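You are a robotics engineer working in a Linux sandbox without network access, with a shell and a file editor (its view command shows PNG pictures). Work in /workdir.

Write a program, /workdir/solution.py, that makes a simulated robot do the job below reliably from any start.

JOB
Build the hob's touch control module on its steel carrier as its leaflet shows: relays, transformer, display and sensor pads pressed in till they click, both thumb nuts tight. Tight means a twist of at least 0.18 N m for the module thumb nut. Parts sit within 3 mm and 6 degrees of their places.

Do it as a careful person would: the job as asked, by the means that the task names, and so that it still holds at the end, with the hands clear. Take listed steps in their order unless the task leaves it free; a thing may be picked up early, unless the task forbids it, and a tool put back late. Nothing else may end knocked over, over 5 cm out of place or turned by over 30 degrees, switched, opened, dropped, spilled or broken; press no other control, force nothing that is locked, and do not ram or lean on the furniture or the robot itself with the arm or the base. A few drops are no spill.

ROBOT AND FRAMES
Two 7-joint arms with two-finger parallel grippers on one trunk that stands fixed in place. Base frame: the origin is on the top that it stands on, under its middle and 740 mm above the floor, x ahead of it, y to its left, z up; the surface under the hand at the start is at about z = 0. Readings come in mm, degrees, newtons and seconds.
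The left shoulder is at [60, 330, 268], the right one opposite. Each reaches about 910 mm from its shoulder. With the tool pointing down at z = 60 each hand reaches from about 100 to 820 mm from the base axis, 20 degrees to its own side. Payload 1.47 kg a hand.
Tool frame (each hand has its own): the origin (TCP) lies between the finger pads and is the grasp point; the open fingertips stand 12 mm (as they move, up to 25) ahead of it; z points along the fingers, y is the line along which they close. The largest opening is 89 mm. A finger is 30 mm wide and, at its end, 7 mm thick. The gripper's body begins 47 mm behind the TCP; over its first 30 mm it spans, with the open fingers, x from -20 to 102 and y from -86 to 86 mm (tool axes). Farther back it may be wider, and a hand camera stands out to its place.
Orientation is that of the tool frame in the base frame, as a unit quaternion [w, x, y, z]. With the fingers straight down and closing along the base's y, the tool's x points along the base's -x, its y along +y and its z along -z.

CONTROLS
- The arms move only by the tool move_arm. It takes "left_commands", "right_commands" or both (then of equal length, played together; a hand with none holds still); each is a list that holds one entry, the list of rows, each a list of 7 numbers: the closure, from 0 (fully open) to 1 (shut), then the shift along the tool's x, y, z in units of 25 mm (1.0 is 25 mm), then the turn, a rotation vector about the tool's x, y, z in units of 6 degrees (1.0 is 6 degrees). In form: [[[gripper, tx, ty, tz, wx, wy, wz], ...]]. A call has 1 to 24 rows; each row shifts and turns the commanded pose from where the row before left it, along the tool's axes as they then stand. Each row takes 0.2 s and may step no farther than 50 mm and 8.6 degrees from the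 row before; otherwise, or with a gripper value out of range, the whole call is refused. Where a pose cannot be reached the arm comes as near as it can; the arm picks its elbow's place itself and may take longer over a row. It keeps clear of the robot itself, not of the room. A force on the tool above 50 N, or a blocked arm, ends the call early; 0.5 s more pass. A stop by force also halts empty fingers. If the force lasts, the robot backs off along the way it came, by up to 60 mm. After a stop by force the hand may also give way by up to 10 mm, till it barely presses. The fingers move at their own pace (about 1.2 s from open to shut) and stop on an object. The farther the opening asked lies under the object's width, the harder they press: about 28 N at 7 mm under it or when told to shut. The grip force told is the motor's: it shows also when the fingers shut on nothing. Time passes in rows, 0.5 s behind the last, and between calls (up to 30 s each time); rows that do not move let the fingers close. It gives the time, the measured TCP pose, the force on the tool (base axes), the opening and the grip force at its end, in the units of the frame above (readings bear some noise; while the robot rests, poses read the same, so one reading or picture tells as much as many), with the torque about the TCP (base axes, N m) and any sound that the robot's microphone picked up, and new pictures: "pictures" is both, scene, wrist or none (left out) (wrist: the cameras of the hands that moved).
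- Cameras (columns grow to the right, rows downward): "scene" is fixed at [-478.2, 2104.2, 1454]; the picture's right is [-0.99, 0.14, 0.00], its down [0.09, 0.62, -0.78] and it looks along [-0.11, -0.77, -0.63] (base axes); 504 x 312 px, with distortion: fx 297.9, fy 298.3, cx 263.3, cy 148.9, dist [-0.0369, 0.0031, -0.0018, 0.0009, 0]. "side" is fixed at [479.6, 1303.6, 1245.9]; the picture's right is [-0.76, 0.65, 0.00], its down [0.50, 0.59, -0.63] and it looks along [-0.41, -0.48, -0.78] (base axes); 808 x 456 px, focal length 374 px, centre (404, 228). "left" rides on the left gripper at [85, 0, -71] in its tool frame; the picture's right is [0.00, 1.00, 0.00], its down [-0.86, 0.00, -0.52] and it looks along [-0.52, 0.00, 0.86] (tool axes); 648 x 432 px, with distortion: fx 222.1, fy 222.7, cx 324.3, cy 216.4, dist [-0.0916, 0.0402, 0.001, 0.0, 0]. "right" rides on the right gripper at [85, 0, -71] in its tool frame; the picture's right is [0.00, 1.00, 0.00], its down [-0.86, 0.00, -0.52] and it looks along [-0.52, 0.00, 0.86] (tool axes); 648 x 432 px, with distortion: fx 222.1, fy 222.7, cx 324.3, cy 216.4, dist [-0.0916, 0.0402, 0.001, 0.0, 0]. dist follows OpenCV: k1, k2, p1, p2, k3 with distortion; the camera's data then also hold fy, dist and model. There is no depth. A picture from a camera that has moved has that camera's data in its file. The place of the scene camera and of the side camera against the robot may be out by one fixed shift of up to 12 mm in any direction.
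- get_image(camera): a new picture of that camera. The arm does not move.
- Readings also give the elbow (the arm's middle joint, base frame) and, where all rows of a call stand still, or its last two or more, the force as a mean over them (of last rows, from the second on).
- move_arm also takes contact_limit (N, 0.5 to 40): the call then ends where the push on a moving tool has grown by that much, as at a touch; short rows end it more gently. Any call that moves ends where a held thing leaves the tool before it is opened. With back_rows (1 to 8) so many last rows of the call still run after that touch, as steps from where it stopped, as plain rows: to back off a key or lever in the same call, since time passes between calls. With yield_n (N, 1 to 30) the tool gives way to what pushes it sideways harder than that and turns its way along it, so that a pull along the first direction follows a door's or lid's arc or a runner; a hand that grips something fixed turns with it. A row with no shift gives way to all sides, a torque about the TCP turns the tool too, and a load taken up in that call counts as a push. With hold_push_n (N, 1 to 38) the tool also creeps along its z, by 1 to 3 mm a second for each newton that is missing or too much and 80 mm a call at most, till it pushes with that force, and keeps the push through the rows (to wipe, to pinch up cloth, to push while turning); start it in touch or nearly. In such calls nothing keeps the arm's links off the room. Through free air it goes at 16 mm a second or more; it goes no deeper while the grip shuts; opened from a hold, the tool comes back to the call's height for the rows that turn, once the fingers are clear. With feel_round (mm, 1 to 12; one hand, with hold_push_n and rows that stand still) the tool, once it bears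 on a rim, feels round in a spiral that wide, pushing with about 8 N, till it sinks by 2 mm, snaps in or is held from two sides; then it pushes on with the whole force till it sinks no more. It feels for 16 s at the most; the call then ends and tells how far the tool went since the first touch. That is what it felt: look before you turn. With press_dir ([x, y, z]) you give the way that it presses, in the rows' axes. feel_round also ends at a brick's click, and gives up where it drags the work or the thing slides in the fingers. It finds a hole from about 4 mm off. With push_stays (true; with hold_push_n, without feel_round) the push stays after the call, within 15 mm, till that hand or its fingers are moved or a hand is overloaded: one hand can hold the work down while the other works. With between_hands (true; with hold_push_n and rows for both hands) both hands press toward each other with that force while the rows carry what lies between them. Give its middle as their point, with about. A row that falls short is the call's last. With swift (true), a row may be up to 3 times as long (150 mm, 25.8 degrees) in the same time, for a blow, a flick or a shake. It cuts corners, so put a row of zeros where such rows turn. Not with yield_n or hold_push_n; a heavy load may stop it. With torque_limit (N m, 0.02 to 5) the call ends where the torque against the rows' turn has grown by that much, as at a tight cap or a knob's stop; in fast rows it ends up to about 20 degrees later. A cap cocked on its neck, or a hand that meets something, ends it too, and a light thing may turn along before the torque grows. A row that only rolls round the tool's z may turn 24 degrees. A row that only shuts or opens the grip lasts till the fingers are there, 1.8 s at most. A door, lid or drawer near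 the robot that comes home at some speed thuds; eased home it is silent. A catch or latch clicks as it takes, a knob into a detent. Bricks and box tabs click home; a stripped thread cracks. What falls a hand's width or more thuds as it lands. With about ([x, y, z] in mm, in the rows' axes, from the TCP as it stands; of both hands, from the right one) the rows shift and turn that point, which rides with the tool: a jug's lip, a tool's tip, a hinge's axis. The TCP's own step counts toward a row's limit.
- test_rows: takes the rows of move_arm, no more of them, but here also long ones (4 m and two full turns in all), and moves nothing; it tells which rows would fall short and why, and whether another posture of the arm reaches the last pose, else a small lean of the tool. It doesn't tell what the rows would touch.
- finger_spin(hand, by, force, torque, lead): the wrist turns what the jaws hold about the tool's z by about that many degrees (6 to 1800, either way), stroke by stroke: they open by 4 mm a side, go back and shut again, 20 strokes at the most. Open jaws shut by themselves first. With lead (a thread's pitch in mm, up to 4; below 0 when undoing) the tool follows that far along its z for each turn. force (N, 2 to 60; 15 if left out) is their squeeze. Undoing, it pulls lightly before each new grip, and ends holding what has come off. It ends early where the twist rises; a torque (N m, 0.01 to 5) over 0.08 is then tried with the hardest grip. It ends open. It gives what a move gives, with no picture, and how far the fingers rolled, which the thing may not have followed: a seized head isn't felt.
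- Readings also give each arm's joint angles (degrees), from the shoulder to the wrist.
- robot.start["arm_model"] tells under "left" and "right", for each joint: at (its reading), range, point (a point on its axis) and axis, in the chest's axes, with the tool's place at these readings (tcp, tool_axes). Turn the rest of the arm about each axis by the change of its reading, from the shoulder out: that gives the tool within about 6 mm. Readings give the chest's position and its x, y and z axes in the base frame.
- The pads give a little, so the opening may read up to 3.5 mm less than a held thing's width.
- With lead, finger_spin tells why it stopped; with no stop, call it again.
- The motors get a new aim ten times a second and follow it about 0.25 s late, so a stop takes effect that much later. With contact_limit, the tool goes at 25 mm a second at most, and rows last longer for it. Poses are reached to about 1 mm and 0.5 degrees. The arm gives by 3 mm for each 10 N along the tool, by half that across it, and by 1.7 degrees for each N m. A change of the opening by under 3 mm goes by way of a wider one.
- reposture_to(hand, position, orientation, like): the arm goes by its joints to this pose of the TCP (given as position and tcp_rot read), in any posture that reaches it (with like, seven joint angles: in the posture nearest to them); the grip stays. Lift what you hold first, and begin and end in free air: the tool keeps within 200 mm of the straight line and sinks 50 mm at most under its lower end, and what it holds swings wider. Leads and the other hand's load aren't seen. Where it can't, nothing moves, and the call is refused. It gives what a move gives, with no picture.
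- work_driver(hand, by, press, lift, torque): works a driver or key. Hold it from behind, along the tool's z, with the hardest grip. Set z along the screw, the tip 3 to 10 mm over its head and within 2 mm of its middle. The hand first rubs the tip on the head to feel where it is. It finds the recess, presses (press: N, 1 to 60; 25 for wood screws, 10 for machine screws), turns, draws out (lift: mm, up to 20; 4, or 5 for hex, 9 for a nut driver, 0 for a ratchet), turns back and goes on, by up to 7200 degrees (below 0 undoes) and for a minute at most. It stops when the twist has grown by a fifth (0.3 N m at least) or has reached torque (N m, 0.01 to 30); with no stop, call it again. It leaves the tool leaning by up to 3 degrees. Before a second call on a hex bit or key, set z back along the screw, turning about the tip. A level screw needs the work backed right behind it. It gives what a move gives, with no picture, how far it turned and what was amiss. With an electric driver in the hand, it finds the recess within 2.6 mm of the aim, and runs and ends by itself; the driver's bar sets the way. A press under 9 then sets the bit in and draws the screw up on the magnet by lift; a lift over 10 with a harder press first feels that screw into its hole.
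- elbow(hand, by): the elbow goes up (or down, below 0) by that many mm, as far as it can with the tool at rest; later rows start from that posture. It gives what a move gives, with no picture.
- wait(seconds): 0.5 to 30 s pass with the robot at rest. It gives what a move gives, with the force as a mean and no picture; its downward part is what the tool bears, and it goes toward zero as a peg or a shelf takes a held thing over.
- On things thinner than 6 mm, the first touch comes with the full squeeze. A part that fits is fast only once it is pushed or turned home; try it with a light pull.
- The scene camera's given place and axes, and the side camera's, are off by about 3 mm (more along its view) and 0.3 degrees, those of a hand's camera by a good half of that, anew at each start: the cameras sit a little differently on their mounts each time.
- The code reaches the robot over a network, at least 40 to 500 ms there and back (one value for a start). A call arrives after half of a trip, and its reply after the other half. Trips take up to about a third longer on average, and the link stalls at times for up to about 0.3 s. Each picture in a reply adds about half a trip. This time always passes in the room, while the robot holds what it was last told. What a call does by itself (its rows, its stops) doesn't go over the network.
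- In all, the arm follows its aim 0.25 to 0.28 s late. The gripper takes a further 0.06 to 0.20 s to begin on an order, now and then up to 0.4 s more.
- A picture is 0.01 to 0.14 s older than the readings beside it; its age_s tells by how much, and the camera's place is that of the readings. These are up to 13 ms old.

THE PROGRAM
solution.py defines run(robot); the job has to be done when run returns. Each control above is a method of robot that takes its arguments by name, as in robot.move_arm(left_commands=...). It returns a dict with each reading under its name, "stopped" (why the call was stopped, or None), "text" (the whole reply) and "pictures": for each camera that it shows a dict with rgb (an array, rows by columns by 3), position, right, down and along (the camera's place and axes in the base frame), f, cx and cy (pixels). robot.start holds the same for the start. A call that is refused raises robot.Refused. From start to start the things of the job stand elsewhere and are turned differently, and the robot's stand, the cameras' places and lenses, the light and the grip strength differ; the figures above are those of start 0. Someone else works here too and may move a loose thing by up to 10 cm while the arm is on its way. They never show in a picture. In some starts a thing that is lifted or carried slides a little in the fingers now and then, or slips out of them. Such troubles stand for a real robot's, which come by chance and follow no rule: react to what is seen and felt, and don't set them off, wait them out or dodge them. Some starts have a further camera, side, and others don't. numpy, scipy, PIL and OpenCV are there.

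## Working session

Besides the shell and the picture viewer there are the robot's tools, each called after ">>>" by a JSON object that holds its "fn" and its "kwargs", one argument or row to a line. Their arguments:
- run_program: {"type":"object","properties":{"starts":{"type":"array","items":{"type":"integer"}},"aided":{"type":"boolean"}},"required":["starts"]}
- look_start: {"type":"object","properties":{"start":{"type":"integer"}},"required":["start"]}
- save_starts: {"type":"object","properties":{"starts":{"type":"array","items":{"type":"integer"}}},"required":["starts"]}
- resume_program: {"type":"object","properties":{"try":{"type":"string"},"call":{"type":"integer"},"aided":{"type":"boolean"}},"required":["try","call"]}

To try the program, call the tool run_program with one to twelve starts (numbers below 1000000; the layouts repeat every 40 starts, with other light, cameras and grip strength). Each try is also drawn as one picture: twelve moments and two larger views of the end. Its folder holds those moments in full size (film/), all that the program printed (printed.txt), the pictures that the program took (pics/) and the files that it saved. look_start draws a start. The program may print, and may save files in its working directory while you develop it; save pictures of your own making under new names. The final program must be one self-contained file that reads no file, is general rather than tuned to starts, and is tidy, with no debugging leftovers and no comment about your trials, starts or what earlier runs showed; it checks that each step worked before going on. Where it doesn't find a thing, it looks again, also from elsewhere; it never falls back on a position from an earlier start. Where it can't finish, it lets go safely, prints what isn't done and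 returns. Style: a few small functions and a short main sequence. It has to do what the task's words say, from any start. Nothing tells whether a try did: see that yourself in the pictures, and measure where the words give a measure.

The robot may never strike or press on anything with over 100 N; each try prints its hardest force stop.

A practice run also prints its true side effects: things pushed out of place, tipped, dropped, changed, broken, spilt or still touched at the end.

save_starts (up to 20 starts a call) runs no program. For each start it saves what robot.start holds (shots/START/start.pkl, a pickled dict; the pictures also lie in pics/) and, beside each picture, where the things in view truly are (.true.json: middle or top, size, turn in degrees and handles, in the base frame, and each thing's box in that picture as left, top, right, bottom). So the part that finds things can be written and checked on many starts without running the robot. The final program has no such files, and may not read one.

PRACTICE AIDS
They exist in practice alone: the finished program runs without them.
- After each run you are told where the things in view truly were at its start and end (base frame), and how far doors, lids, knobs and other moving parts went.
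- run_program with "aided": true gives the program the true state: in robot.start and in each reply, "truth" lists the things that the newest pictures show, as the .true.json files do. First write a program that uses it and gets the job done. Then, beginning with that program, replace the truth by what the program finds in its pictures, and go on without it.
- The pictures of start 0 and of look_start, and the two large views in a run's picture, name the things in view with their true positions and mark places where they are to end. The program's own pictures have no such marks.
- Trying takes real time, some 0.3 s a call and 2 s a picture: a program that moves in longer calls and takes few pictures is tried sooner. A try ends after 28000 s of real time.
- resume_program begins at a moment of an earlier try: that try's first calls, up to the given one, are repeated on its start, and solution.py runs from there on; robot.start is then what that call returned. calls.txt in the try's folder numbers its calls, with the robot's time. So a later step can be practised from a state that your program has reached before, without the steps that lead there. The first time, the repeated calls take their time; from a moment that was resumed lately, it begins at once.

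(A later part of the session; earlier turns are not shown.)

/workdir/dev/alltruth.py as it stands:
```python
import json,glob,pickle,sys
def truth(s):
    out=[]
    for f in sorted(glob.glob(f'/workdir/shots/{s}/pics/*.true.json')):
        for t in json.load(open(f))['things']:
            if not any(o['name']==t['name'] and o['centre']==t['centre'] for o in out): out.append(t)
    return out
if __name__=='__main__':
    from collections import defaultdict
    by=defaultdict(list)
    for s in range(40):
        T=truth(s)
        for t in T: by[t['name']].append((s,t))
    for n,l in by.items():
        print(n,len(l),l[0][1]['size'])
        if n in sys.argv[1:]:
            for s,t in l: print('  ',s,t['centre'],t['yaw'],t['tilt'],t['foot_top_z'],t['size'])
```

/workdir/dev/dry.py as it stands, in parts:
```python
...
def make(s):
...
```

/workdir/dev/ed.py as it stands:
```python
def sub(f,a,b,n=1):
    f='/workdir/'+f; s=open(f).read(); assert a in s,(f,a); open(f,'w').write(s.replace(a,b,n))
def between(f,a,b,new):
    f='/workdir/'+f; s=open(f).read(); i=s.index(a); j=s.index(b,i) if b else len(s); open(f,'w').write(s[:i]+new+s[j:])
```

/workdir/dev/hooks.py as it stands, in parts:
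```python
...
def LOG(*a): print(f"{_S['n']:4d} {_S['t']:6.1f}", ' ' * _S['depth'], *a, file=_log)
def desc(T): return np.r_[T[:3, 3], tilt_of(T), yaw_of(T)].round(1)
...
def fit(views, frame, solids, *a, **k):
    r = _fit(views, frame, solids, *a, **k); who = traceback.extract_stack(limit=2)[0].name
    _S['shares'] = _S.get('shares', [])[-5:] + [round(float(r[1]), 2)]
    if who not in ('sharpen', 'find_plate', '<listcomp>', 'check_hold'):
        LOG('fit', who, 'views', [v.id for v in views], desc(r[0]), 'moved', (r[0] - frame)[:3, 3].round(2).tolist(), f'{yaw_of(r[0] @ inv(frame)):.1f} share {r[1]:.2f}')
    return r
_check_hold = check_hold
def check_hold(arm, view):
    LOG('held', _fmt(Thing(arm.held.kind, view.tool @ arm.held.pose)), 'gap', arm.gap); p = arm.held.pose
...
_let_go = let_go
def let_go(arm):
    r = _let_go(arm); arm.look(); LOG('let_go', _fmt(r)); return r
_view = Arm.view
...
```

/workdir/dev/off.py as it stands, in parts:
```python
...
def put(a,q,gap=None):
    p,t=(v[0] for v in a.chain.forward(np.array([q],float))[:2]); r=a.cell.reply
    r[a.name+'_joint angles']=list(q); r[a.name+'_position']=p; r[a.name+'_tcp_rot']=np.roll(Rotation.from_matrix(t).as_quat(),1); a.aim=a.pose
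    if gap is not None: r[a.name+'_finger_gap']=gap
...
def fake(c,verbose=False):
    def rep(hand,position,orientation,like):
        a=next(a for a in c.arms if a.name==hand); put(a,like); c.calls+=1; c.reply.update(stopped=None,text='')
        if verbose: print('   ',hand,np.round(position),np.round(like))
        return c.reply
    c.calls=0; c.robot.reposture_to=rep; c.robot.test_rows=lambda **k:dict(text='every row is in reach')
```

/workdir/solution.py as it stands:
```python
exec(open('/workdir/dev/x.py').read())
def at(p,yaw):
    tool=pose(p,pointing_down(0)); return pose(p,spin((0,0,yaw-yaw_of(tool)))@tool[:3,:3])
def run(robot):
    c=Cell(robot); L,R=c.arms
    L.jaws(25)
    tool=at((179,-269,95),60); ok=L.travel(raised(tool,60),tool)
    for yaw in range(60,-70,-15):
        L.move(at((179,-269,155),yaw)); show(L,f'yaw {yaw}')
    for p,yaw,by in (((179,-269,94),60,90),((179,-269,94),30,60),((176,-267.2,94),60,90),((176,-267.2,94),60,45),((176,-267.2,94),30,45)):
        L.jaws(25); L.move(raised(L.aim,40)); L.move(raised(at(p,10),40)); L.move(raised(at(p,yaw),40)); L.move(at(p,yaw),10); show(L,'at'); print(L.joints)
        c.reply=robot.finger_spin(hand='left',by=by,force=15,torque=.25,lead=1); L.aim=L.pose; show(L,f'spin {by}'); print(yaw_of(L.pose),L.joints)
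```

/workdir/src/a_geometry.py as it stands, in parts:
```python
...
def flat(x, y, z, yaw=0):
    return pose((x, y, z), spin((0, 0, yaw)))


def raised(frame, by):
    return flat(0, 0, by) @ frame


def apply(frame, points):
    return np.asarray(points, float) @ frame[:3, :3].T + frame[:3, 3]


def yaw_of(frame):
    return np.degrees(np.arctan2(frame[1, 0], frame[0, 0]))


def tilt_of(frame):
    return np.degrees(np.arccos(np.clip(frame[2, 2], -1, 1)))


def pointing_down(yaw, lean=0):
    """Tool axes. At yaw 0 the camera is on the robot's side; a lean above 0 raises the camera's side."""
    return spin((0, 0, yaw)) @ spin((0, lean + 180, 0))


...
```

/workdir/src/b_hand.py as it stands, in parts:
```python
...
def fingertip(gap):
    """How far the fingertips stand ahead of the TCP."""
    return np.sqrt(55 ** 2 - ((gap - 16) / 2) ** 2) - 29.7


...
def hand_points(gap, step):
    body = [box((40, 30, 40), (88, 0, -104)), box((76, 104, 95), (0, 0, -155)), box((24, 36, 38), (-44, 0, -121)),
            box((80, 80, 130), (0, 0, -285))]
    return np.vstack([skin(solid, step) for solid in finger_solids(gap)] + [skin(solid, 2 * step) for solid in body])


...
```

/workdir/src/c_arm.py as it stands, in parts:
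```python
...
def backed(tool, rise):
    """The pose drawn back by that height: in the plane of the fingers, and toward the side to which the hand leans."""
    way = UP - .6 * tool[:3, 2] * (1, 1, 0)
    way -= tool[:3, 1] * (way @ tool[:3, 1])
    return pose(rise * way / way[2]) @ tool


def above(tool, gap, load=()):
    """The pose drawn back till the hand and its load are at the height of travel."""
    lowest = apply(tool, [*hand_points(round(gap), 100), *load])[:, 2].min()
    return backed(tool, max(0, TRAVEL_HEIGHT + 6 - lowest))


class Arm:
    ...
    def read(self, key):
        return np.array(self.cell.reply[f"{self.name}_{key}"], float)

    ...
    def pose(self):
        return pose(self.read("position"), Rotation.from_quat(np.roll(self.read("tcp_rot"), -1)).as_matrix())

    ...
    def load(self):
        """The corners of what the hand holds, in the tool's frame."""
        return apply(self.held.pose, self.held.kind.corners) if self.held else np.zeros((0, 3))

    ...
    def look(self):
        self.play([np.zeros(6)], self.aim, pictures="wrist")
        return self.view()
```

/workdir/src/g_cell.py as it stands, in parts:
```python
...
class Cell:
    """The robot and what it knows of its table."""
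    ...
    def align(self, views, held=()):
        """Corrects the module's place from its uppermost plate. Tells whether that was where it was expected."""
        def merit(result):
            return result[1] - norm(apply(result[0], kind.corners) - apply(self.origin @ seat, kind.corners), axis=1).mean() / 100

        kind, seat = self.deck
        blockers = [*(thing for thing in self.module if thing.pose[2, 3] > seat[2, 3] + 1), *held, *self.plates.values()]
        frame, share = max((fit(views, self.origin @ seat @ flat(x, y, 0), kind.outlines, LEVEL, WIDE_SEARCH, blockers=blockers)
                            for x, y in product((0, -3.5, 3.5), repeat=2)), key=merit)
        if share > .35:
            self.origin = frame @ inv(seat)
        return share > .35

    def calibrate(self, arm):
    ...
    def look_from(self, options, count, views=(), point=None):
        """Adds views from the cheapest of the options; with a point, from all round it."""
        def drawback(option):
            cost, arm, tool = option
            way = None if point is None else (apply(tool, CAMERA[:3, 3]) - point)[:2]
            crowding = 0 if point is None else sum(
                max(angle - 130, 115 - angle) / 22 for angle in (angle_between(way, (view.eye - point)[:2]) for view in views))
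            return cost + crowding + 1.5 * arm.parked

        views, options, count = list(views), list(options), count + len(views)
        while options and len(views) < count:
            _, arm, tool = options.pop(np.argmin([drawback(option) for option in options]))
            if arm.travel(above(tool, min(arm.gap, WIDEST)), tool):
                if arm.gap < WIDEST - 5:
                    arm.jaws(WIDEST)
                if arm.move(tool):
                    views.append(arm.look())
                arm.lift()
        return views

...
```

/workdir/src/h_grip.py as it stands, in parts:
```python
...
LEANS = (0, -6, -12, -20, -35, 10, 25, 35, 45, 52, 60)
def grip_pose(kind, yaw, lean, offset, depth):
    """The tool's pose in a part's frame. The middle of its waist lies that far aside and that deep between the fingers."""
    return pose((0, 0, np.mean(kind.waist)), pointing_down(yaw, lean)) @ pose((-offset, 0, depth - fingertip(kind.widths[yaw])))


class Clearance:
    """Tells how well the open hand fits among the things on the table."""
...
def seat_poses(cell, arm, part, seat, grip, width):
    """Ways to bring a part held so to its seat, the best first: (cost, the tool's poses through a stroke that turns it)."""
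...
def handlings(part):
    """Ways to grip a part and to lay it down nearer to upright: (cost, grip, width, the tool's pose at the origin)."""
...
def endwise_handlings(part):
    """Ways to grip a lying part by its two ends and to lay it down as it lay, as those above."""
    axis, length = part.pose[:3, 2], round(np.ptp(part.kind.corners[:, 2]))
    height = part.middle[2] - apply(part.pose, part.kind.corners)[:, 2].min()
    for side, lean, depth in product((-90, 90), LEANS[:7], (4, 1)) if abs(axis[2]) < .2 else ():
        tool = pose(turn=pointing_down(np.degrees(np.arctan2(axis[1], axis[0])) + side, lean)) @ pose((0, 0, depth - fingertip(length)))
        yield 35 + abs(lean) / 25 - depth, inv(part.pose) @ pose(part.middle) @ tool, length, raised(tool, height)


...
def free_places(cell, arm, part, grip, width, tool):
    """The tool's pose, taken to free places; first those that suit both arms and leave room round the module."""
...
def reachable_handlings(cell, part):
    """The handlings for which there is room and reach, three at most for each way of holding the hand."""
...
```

```bash
cd /workdir/dev; export OMP_NUM_THREADS=1 OPENBLAS_NUM_THREADS=1; tail -n +70 dry.py; cat > /tmp/t9.py <<'E'
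from dry import *
s=int(args[0]); c=make(s)
print(c.room,desc(c.origin))
c.fitted=[(CARRIER,pose())]+[(k,flat(x,0,z)) for k,x,z in STEPS[:13]]
c.parts=[p for p in c.parts if p.kind is PAD]; c.plates={k:v for k,v in c.plates.items() if k not in BOARDS}
for a in c.arms: put(a,a.rest,89)
for p in c.parts: print('pad',p.middle,tilt_of(p.pose),len(list(islice(reachable_handlings(c,p),5))))
for xx in PAD_PLACES:
    seat=flat(xx,0,60); print(xx,(c.origin@seat)[:3,3],[(a.name,len(seat_poses(c,a,c.parts[0],seat,grip_pose(PAD,0,0,0,4),16))) for a in c.arms])
    c.fitted.append((PAD,seat))
E
for s in 33 5; do PYTHONPATH=.:$PYTHONPATH python /tmp/t9.py $s; done
```

```text
if __name__=='__main__':
  for s in map(int,args):
    c=make(s); fake(c); S.clear(); notes.clear(); t0=time.time()
    for a in c.arms: put(a,a.joints)
    try:
        c.overlook()
        for k,X,z in STEPS: x.install_with_care(c,k,flat(X,0,z))
        for a in c.arms: a.park(a.rest)
    except (Lost,Trouble) as e: notes.append(f'LOST {e} step {len(c.fitted)}')
    S.pop('w',0); print(s,f'{time.time()-t0:.0f}s',c.calls,{''.join(map(str,k)):v for k,v in S.items() if v},*Counter(notes).items(),flush=True)
Room(wall=np.float64(-480.0), front=np.float64(528.0)) [355. 162.   0.   0.   0.  -8.]
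pad [ 216.  -346.     7.5] 0.0 5
pad [467.   31.    7.5] 0.0 5
pad [ 209.   -245.      8.18] 92.99999999999999 1
-70 [285.68 171.74  60.  ] [('left', 6), ('right', 6)]
-35 [320.34 166.87  60.  ] [('left', 18), ('right', 18)]
70 [424.32 152.26  60.  ] [('left', 6), ('right', 6)]
Room(wall=np.float64(-489.0), front=np.float64(531.0)) [ 260.  139.    0.    0.    0. -107.]
pad [246.   -18.     8.18] 92.99999999999999 2
pad [209.  -75.    7.5] 0.0 5
pad [ 304.   -299.      8.06] 88.0 5
-70 [280.47 205.94  60.  ] [('left', 6), ('right', 6)]
-35 [270.23 172.47  60.  ] [('left', 20), ('right', 20)]
70 [239.53  72.06  60.  ] [('left', 6), ('right', 6)]
```

```bash
cd /workdir/dev; export OMP_NUM_THREADS=1 OPENBLAS_NUM_THREADS=1; cat > /tmp/t9.py <<'E'
from dry import *
s=int(args[0]); c=make(s); fake(c)
c.fitted=[(CARRIER,pose())]+[(k,flat(x,0,z)) for k,x,z in STEPS[:13]]
c.parts=[p for p in c.parts if p.kind is PAD]; c.plates={k:v for k,v in c.plates.items() if k not in BOARDS}
for a in c.arms: put(a,a.rest,89)
p=[p for p in c.parts if 92<tilt_of(p.pose)][0]; print(desc(p.pose),'axis',p.pose[:3,2], desc(c.plates[MAT].pose))
cl=Clearance(c,p); why=Counter()
for cost,grip,w,rel in [*handlings(p),*endwise_handlings(p)]:
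    tool=p.pose@grip; hand=apply(tool,hand_points(w+OPENING,4))
    k=(w,round(yaw_of(tool)),round(180-tilt_of(tool)))
    if cl.cost(tool,w)==np.inf: why[k,'clear']+=1
    elif why[k,'ok']+why[k,'reach']<2: why[k,'ok' if min(a.cost(w+OPENING,backed(tool,90),tool) for a in c.arms)<np.inf else 'reach']+=1
D={}
for (k,r),n in why.items():
    if n: D.setdefault(k,{})[r]=n
for k in sorted(D): print(k,D[k])
for cost,a,grip,w,rel in reachable_handlings(c,p): print(round(cost,1),a.name,w,desc(p.pose@grip),len(free_places(c,a,p,grip,w,rel)))
E
for s in 33 5; do PYTHONPATH=.:$PYTHONPATH python /tmp/t9.py $s | cut -c1-150; done
```

```text
[ 209.13 -237.51    8.57  180.     87.     89.  ] axis [-0.02 -1.   -0.05] [ 334. -160.    0.    0.    0.  -90.]
(15, -1, 0) {'clear': 2}
(15, -1, 6) {'clear': 2}
(15, -1, 10) {'clear': 1, 'ok': 1}
(15, -1, 12) {'clear': 2}
(15, -1, 20) {'clear': 2}
(15, -1, 25) {'clear': 1, 'reach': 1}
(15, -1, 35) {'clear': 2}
(15, 179, 0) {'clear': 2}
(15, 179, 6) {'clear': 2}
(15, 179, 10) {'clear': 2}
(15, 179, 12) {'clear': 1, 'reach': 1}
(15, 179, 20) {'clear': 1, 'reach': 1}
(15, 179, 25) {'clear': 2}
(15, 179, 35) {'clear': 2}
(16, -134, 64) {'clear': 30}
(16, -125, 58) {'clear': 24}
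(16, -119, 52) {'clear': 26}
(16, -112, 45) {'clear': 7}
(16, -109, 45) {'clear': 16}
(16, -106, 38) {'clear': 11}
(16, -100, 35) {'clear': 23}
(16, -98, 31) {'clear': 14}
(16, -95, 32) {'clear': 27}
(16, -93, 30) {'clear': 15}
(16, -92, 30) {'clear': 21}
(16, -91, 0) {'clear': 15}
(16, -91, 6) {'clear': 21}
(16, -91, 10) {'clear': 14}
(16, -91, 12) {'clear': 27}
(16, -91, 20) {'clear': 23}
(16, -91, 25) {'clear': 11}
(16, -91, 35) {'clear': 23}
(16, -91, 45) {'clear': 26}
(16, -91, 52) {'clear': 25}
(16, -91, 60) {'clear': 30}
(16, -90, 30) {'clear': 21}
(16, -89, 30) {'clear': 15}
(16, -87, 32) {'clear': 27}
(16, -84, 31) {'clear': 14}
(16, -82, 35) {'clear': 23}
(16, -76, 38) {'clear': 11}
(16, -73, 45) {'clear': 16}
(16, -70, 45) {'clear': 7}
(16, -63, 52) {'clear': 26}
(16, -57, 58) {'clear': 24}
(16, -48, 64) {'clear': 30}
(16, 50, 64) {'clear': 23}
(16, 58, 58) {'clear': 26}
(16, 64, 52) {'clear': 8}
(16, 68, 45) {'clear': 15}
(16, 71, 45) {'clear': 10}
(16, 77, 35) {'clear': 28}
(16, 78, 38) {'clear': 13}
(16, 81, 32) {'clear': 24}
(16, 84, 30) {'clear': 27}
(16, 86, 31) {'clear': 15}
(16, 87, 30) {'clear': 21}
(16, 89, 0) {'clear': 21}
(16, 89, 6) {'clear': 27}
(16, 89, 10) {'clear': 15}
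(16, 89, 12) {'clear': 24}
(16, 89, 20) {'clear': 28}
(16, 89, 25) {'clear': 13}
(16, 89, 35) {'clear': 25}
(16, 89, 45) {'clear': 8}
(16, 89, 52) {'clear': 26}
(16, 89, 60) {'clear': 23}
(16, 91, 30) {'clear': 21}
(16, 92, 31) {'clear': 15}
(16, 94, 30) {'clear': 27}
(16, 97, 32) {'clear': 24}
(16, 100, 38) {'clear': 13}
(16, 101, 35) {'clear': 28}
(16, 107, 45) {'clear': 10}
(16, 110, 45) {'clear': 15}
(16, 114, 52) {'clear': 8}
(16, 120, 58) {'clear': 26}
(16, 128, 64) {'clear': 23}
38.2 left 15 [ 204.78 -244.93   32.11  180.    -10.     -1.  ] 12Traceback (most recent call last):
  File "/tmp/t9.py", line 6, in <module>
    p=[p for p in c.parts if 92<tilt_of(p.pose)][0]; print(desc(p.pose),'axis',p.pose[:3,2], desc(c.plates[MAT].pose))
                                                                                                  ~~~~~~~~^^^^^
KeyError: Kind(name='mat', solids=[array([[-119., -109.,    8.],
       [-119., -109.,    9.],
       [-119.,  109.,    8.],
       [-119.,  109.,    9.],
       [ 119., -109.,    8.],
       [ 119., -109.,    9.],
       [ 119.,  109.,    8.],
       [ 119.,  109.,    9.]]), array([[-125., -115.,    0.],
       [-125., -115.,    8.],
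       [-125.,  115.,    0.],
       [-125.,  115.,    8.],
       [ 125., -115.,    0.],
       [ 125., -115.,    8.],
       [ 125.,  115.,    0.],
       [ 125.,  115.,    8.]]), array([[-87.5 ,  80.  ,   9.  ],
       [-87.5 ,  80.  ,  21.  ],
       [-87.59,  80.65,   9.  ],
       [-87.59,  80.65,  21.  ],
       [-87.83,  81.25,   9.  ],
       [-87.83,  81.25,  21.  ],
       [-88.23,  81.77,   9.  ],
       [-88.23,  81.77,  21.  ],
       [-88.75,  82.17,   9.  ],
       [-88.75,  82.17,  21.  ],
       [-89.35,  82.41,   9.  ],
       [-89.35,  82.41,  21.  ],
       [-90.  ,  82.5 ,   9.  ],
       [-90.  ,  82.5 ,  21.  ],
       [-90.65,  82.41,   9.  ],
       [-90.65,  82.41,  21.  ],
       [-91.25,  82.17,   9.  ],
       [-91.25,  82.17,  21.  ],
       [-91.77,  81.77,   9.  ],
       [-91.77,  81.77,  21.  ],
       [-92.17,  81.25,   9.  ],
       [-92.17,  81.25,  21.  ],
       [-92.41,  80.65,   9.  ],
       [-92.41,  80.65,  21.  ],
       [-92.5 ,  80.  ,   9.  ],
       [-92.5 ,  80.  ,  21.  ],
       [-92.41,  79.35,   9.  ],
       [-92.41,  79.35,  21.  ],
       [-92.17,  78.75,   9.  ],
       [-92.17,  78.75,  21.  ],
       [-91.77,  78.23,   9.  ],
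       [-91.77,  78.23,  21.  ],
       [-91.25,  77.83,   9.  ],
       [-91.25,  77.83,  21.  ],
       [-90.65,  77.59,   9.  ],
       [-90.65,  77.59,  21.  ],
       [-90.  ,  77.5 ,   9.  ],
       [-90.  ,  77.5 ,  21.  ],
       [-89.35,  77.59,   9.  ],
       [-89.35,  77.59,  21.  ],
       [-88.75,  77.83,   9.  ],
       [-88.75,  77.83,  21.  ],
       [-88.23,  78.23,   9.  ],
       [-88.23,  78.23,  21.  ],
       [-87.83,  78.75,   9.  ],
       [-87.83,  78.75,  21.  ],
       [-87.59,  79.35,   9.  ],
       [-87.59,  79.35,  21.  ]]), array([[-27.5 ,  80.  ,   9.  ],
       [-27.5 ,  80.  ,  21.  ],
       [-27.59,  80.65,   9.  ],
       [-27.59,  80.65,  21.  ],
       [-27.83,  81.25,   9.  ],
       [-27.83,  81.25,  21.  ],
       [-28.23,  81.77,   9.  ],
       [-28.23,  81.77,  21.  ],
       [-28.75,  82.17,   9.  ],
       [-28.75,  82.17,  21.  ],
       [-29.35,  82.41,   9.  ],
       [-29.35,  82.41,  21.  ],
       [-30.  ,  82.5 ,   9.  ],
       [-30.  ,  82.5 ,  21.  ],
       [-30.65,  82.41,   9.  ],
       [-30.65,  82.41,  21.  ],
       [-31.25,  82.17,   9.  ],
       [-31.25,  82.17,  21.  ],
       [-31.77,  81.77,   9.  ],
       [-31.77,  81.77,  21.  ],
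       [-32.17,  81.25,   9.  ],
       [-32.17,  81.25,  21.  ],
       [-32.41,  80.65,   9.  ],
       [-32.41,  80.65,  21.  ],
       [-32.5 ,  80.  ,   9.  ],
       [-32.5 ,  80.  ,  21.  ],
       [-32.41,  79.35,   9.  ],
       [-32.41,  79.35,  21.  ],
       [-32.17,  78.75,   9.  ],
       [-32.17,  78.75,  21.  ],
       [-31.77,  78.23,   9.  ],
       [-31.77,  78.23,  21.  ],
       [-31.25,  77.83,   9.  ],
       [-31.25,  77.83,  21.  ],
       [-30.65,  77.59,   9.  ],
       [-30.65,  77.59,  21.  ],
       [-30.  ,  77.5 ,   9.  ],
       [-30.  ,  77.5 ,  21.  ],
       [-29.35,  77.59,   9.  ],
       [-29.35,  77.59,  21.  ],
       [-28.75,  77.83,   9.  ],
       [-28.75,  77.83,  21.  ],
       [-28.23,  78.23,   9.  ],
       [-28.23,  78.23,  21.  ],
       [-27.83,  78.75,   9.  ],
       [-27.83,  78.75,  21.  ],
       [-27.59,  79.35,   9.  ],
       [-27.59,  79.35,  21.  ]])], lines=(), colour=<function is_mat at 0x7fde224dae80>, twins=((0, 0, 0), (0, 0, 180)), mark=((0, 0, 1), <function read_pegs at 0x7fde224d0c20>), widths=None, waist=(), turns=(0,), holds=((0, 4),))
```

```bash
cd /workdir/dev; export OMP_NUM_THREADS=1 OPENBLAS_NUM_THREADS=1; cat > /tmp/e1.py <<'E'
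from ed import *
sub('src/h_grip.py','''    for side, lean, depth in product((-90, 90), LEANS[:7], (4, 1)) if abs(axis[2]) < .2 else ():
        tool = pose(turn=pointing_down(np.degrees(np.arctan2(axis[1], axis[0])) + side, lean)) @ pose((0, 0, depth - fingertip(length)))
        yield 35 + abs(lean) / 25 - depth, inv(part.pose) @ pose(part.middle) @ tool, length, raised(tool, height)
''','''    heading = np.degrees(np.arctan2(axis[1], axis[0]))
    for side, lean, offset, depth in product((-90, 90), LEANS[:7], (0, -6, 6, -11, 11), (4, 1)) if abs(axis[2]) < .2 else ():
        tool = pose(turn=pointing_down(heading + side, lean)) @ pose((-offset, 0, depth - fingertip(length)))
        yield 35 + abs(lean) / 25 + abs(offset) / 8 - depth, inv(part.pose) @ pose(part.middle) @ tool, length, raised(tool, height)
''')
E
PYTHONPATH=.:$PYTHONPATH python /tmp/e1.py; sed -i 's/, desc(c.plates\[MAT\].pose))/)/; s/^for k in sorted(D): print(k,D\[k\])/print({k:v for k,v in D.items() if list(v)!=["clear"]})/' /tmp/t9.py; for s in 33 5; do PYTHONPATH=.:$PYTHONPATH python /tmp/t9.py $s 2>&1 | cut -c1-600 | head -12; done; (python dry.py 33 > /tmp/o0 2>&1 & python dry.py 5 > /tmp/o1 2>&1; wait); cat /tmp/o0 /tmp/o1 | cut -c1-400
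```

```text
[ 209.13 -237.51    8.57  180.     87.     89.  ] axis [-0.02 -1.   -0.05]
{(15, -1, 0): {'clear': 8, 'ok': 2}, (15, -1, 6): {'clear': 8, 'ok': 2}, (15, -1, 12): {'clear': 8, 'ok': 2}, (15, -1, 20): {'clear': 8, 'ok': 2}, (15, -1, 35): {'clear': 8, 'ok': 2}, (15, -1, 10): {'clear': 5, 'ok': 2}, (15, -1, 25): {'clear': 7, 'reach': 2}, (15, 179, 0): {'clear': 8, 'ok': 2}, (15, 179, 6): {'clear': 8, 'reach': 2}, (15, 179, 12): {'clear': 5, 'reach': 2}, (15, 179, 20): {'clear': 7, 'reach': 2}, (15, 179, 10): {'clear': 8, 'ok': 2}, (15, 179, 25): {'clear': 8, 'ok': 2}}
35.4 left 15 [ 198.   -244.81   29.48  180.      0.     -1.  ] 12
36.7 left 15 [ 198.   -244.81   29.48  180.      0.    179.  ] 12
35.6 left 15 [ 200.29 -244.85   30.51  180.      6.     -1.  ] 12
36.2 left 15 [ 201.87 -244.88   31.07  180.    -10.    179.  ] 12
35.9 left 15 [ 202.67 -244.89   31.3   180.     12.     -1.  ] 12
36.3 left 15 [ 205.95 -244.95   31.96  180.     20.     -1.  ] 12
37.3 right 15 [ 205.95 -244.95   31.96  180.     20.     -1.  ] 12
36.7 left 15 [ 208.03 -244.98   32.13  180.    -25.    179.  ] 12
38.6 right 15 [ 208.03 -244.98   32.13  180.    -25.    179.  ] 12
37.1 left 15 [ 212.2  -245.06   31.94  180.     35.     -1.  ] 12
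[ 252.49  -21.74    8.57 -180.     87.    -30.  ] axis [-0.86  0.5  -0.05]
{(15, -120, 0): {'clear': 6, 'ok': 2}, (15, -120, 6): {'clear': 6, 'ok': 2}, (15, -120, 12): {'clear': 8, 'ok': 2}, (15, -120, 20): {'clear': 7, 'ok': 2}, (15, -120, 35): {'clear': 7, 'ok': 2}, (15, -120, 10): {'clear': 8, 'ok': 2}, (15, 60, 0): {'clear': 6, 'ok': 2}, (15, 60, 6): {'clear': 6, 'ok': 2}, (15, 60, 12): {'clear': 8, 'ok': 2}, (15, 60, 10): {'clear': 7, 'ok': 2}, (15, 60, 25): {'clear': 7, 'ok': 2}}
35.3 left 15 [ 243.    -23.2    29.48 -180.      0.   -120.  ] 12
35.5 right 15 [ 243.    -23.2    29.48 -180.      0.   -120.  ] 12
35.8 left 15 [243.   -23.2   29.48 180.     0.    60.  ] 12
35.6 right 15 [243.   -23.2   29.48 180.     0.    60.  ] 12
35.2 left 15 [ 241.9   -25.1    28.74 -180.      6.   -120.  ] 12
36.2 right 15 [ 241.9   -25.1    28.74 -180.      6.   -120.  ] 12
36.4 left 15 [244.13 -21.24  29.99 180.     6.    60.  ] 12
35.3 right 15 [244.13 -21.24  29.99 180.     6.    60.  ] 12
35.5 left 15 [241.2  -26.32  28.11 180.   -10.    60.  ] 12
33.9 left 15 [ 240.5   -27.53   29.48 -180.      0.   -120.  ] 12
33 84s 269 {'carry': 20, 'unlevel': 1, 'band': 2, 'legs': 109, 'takeTrue': 20, 'down': 5}
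5 88s 269 {'carry': 19, 'legs': 100, 'takeTrue': 19, 'down': 4}
```

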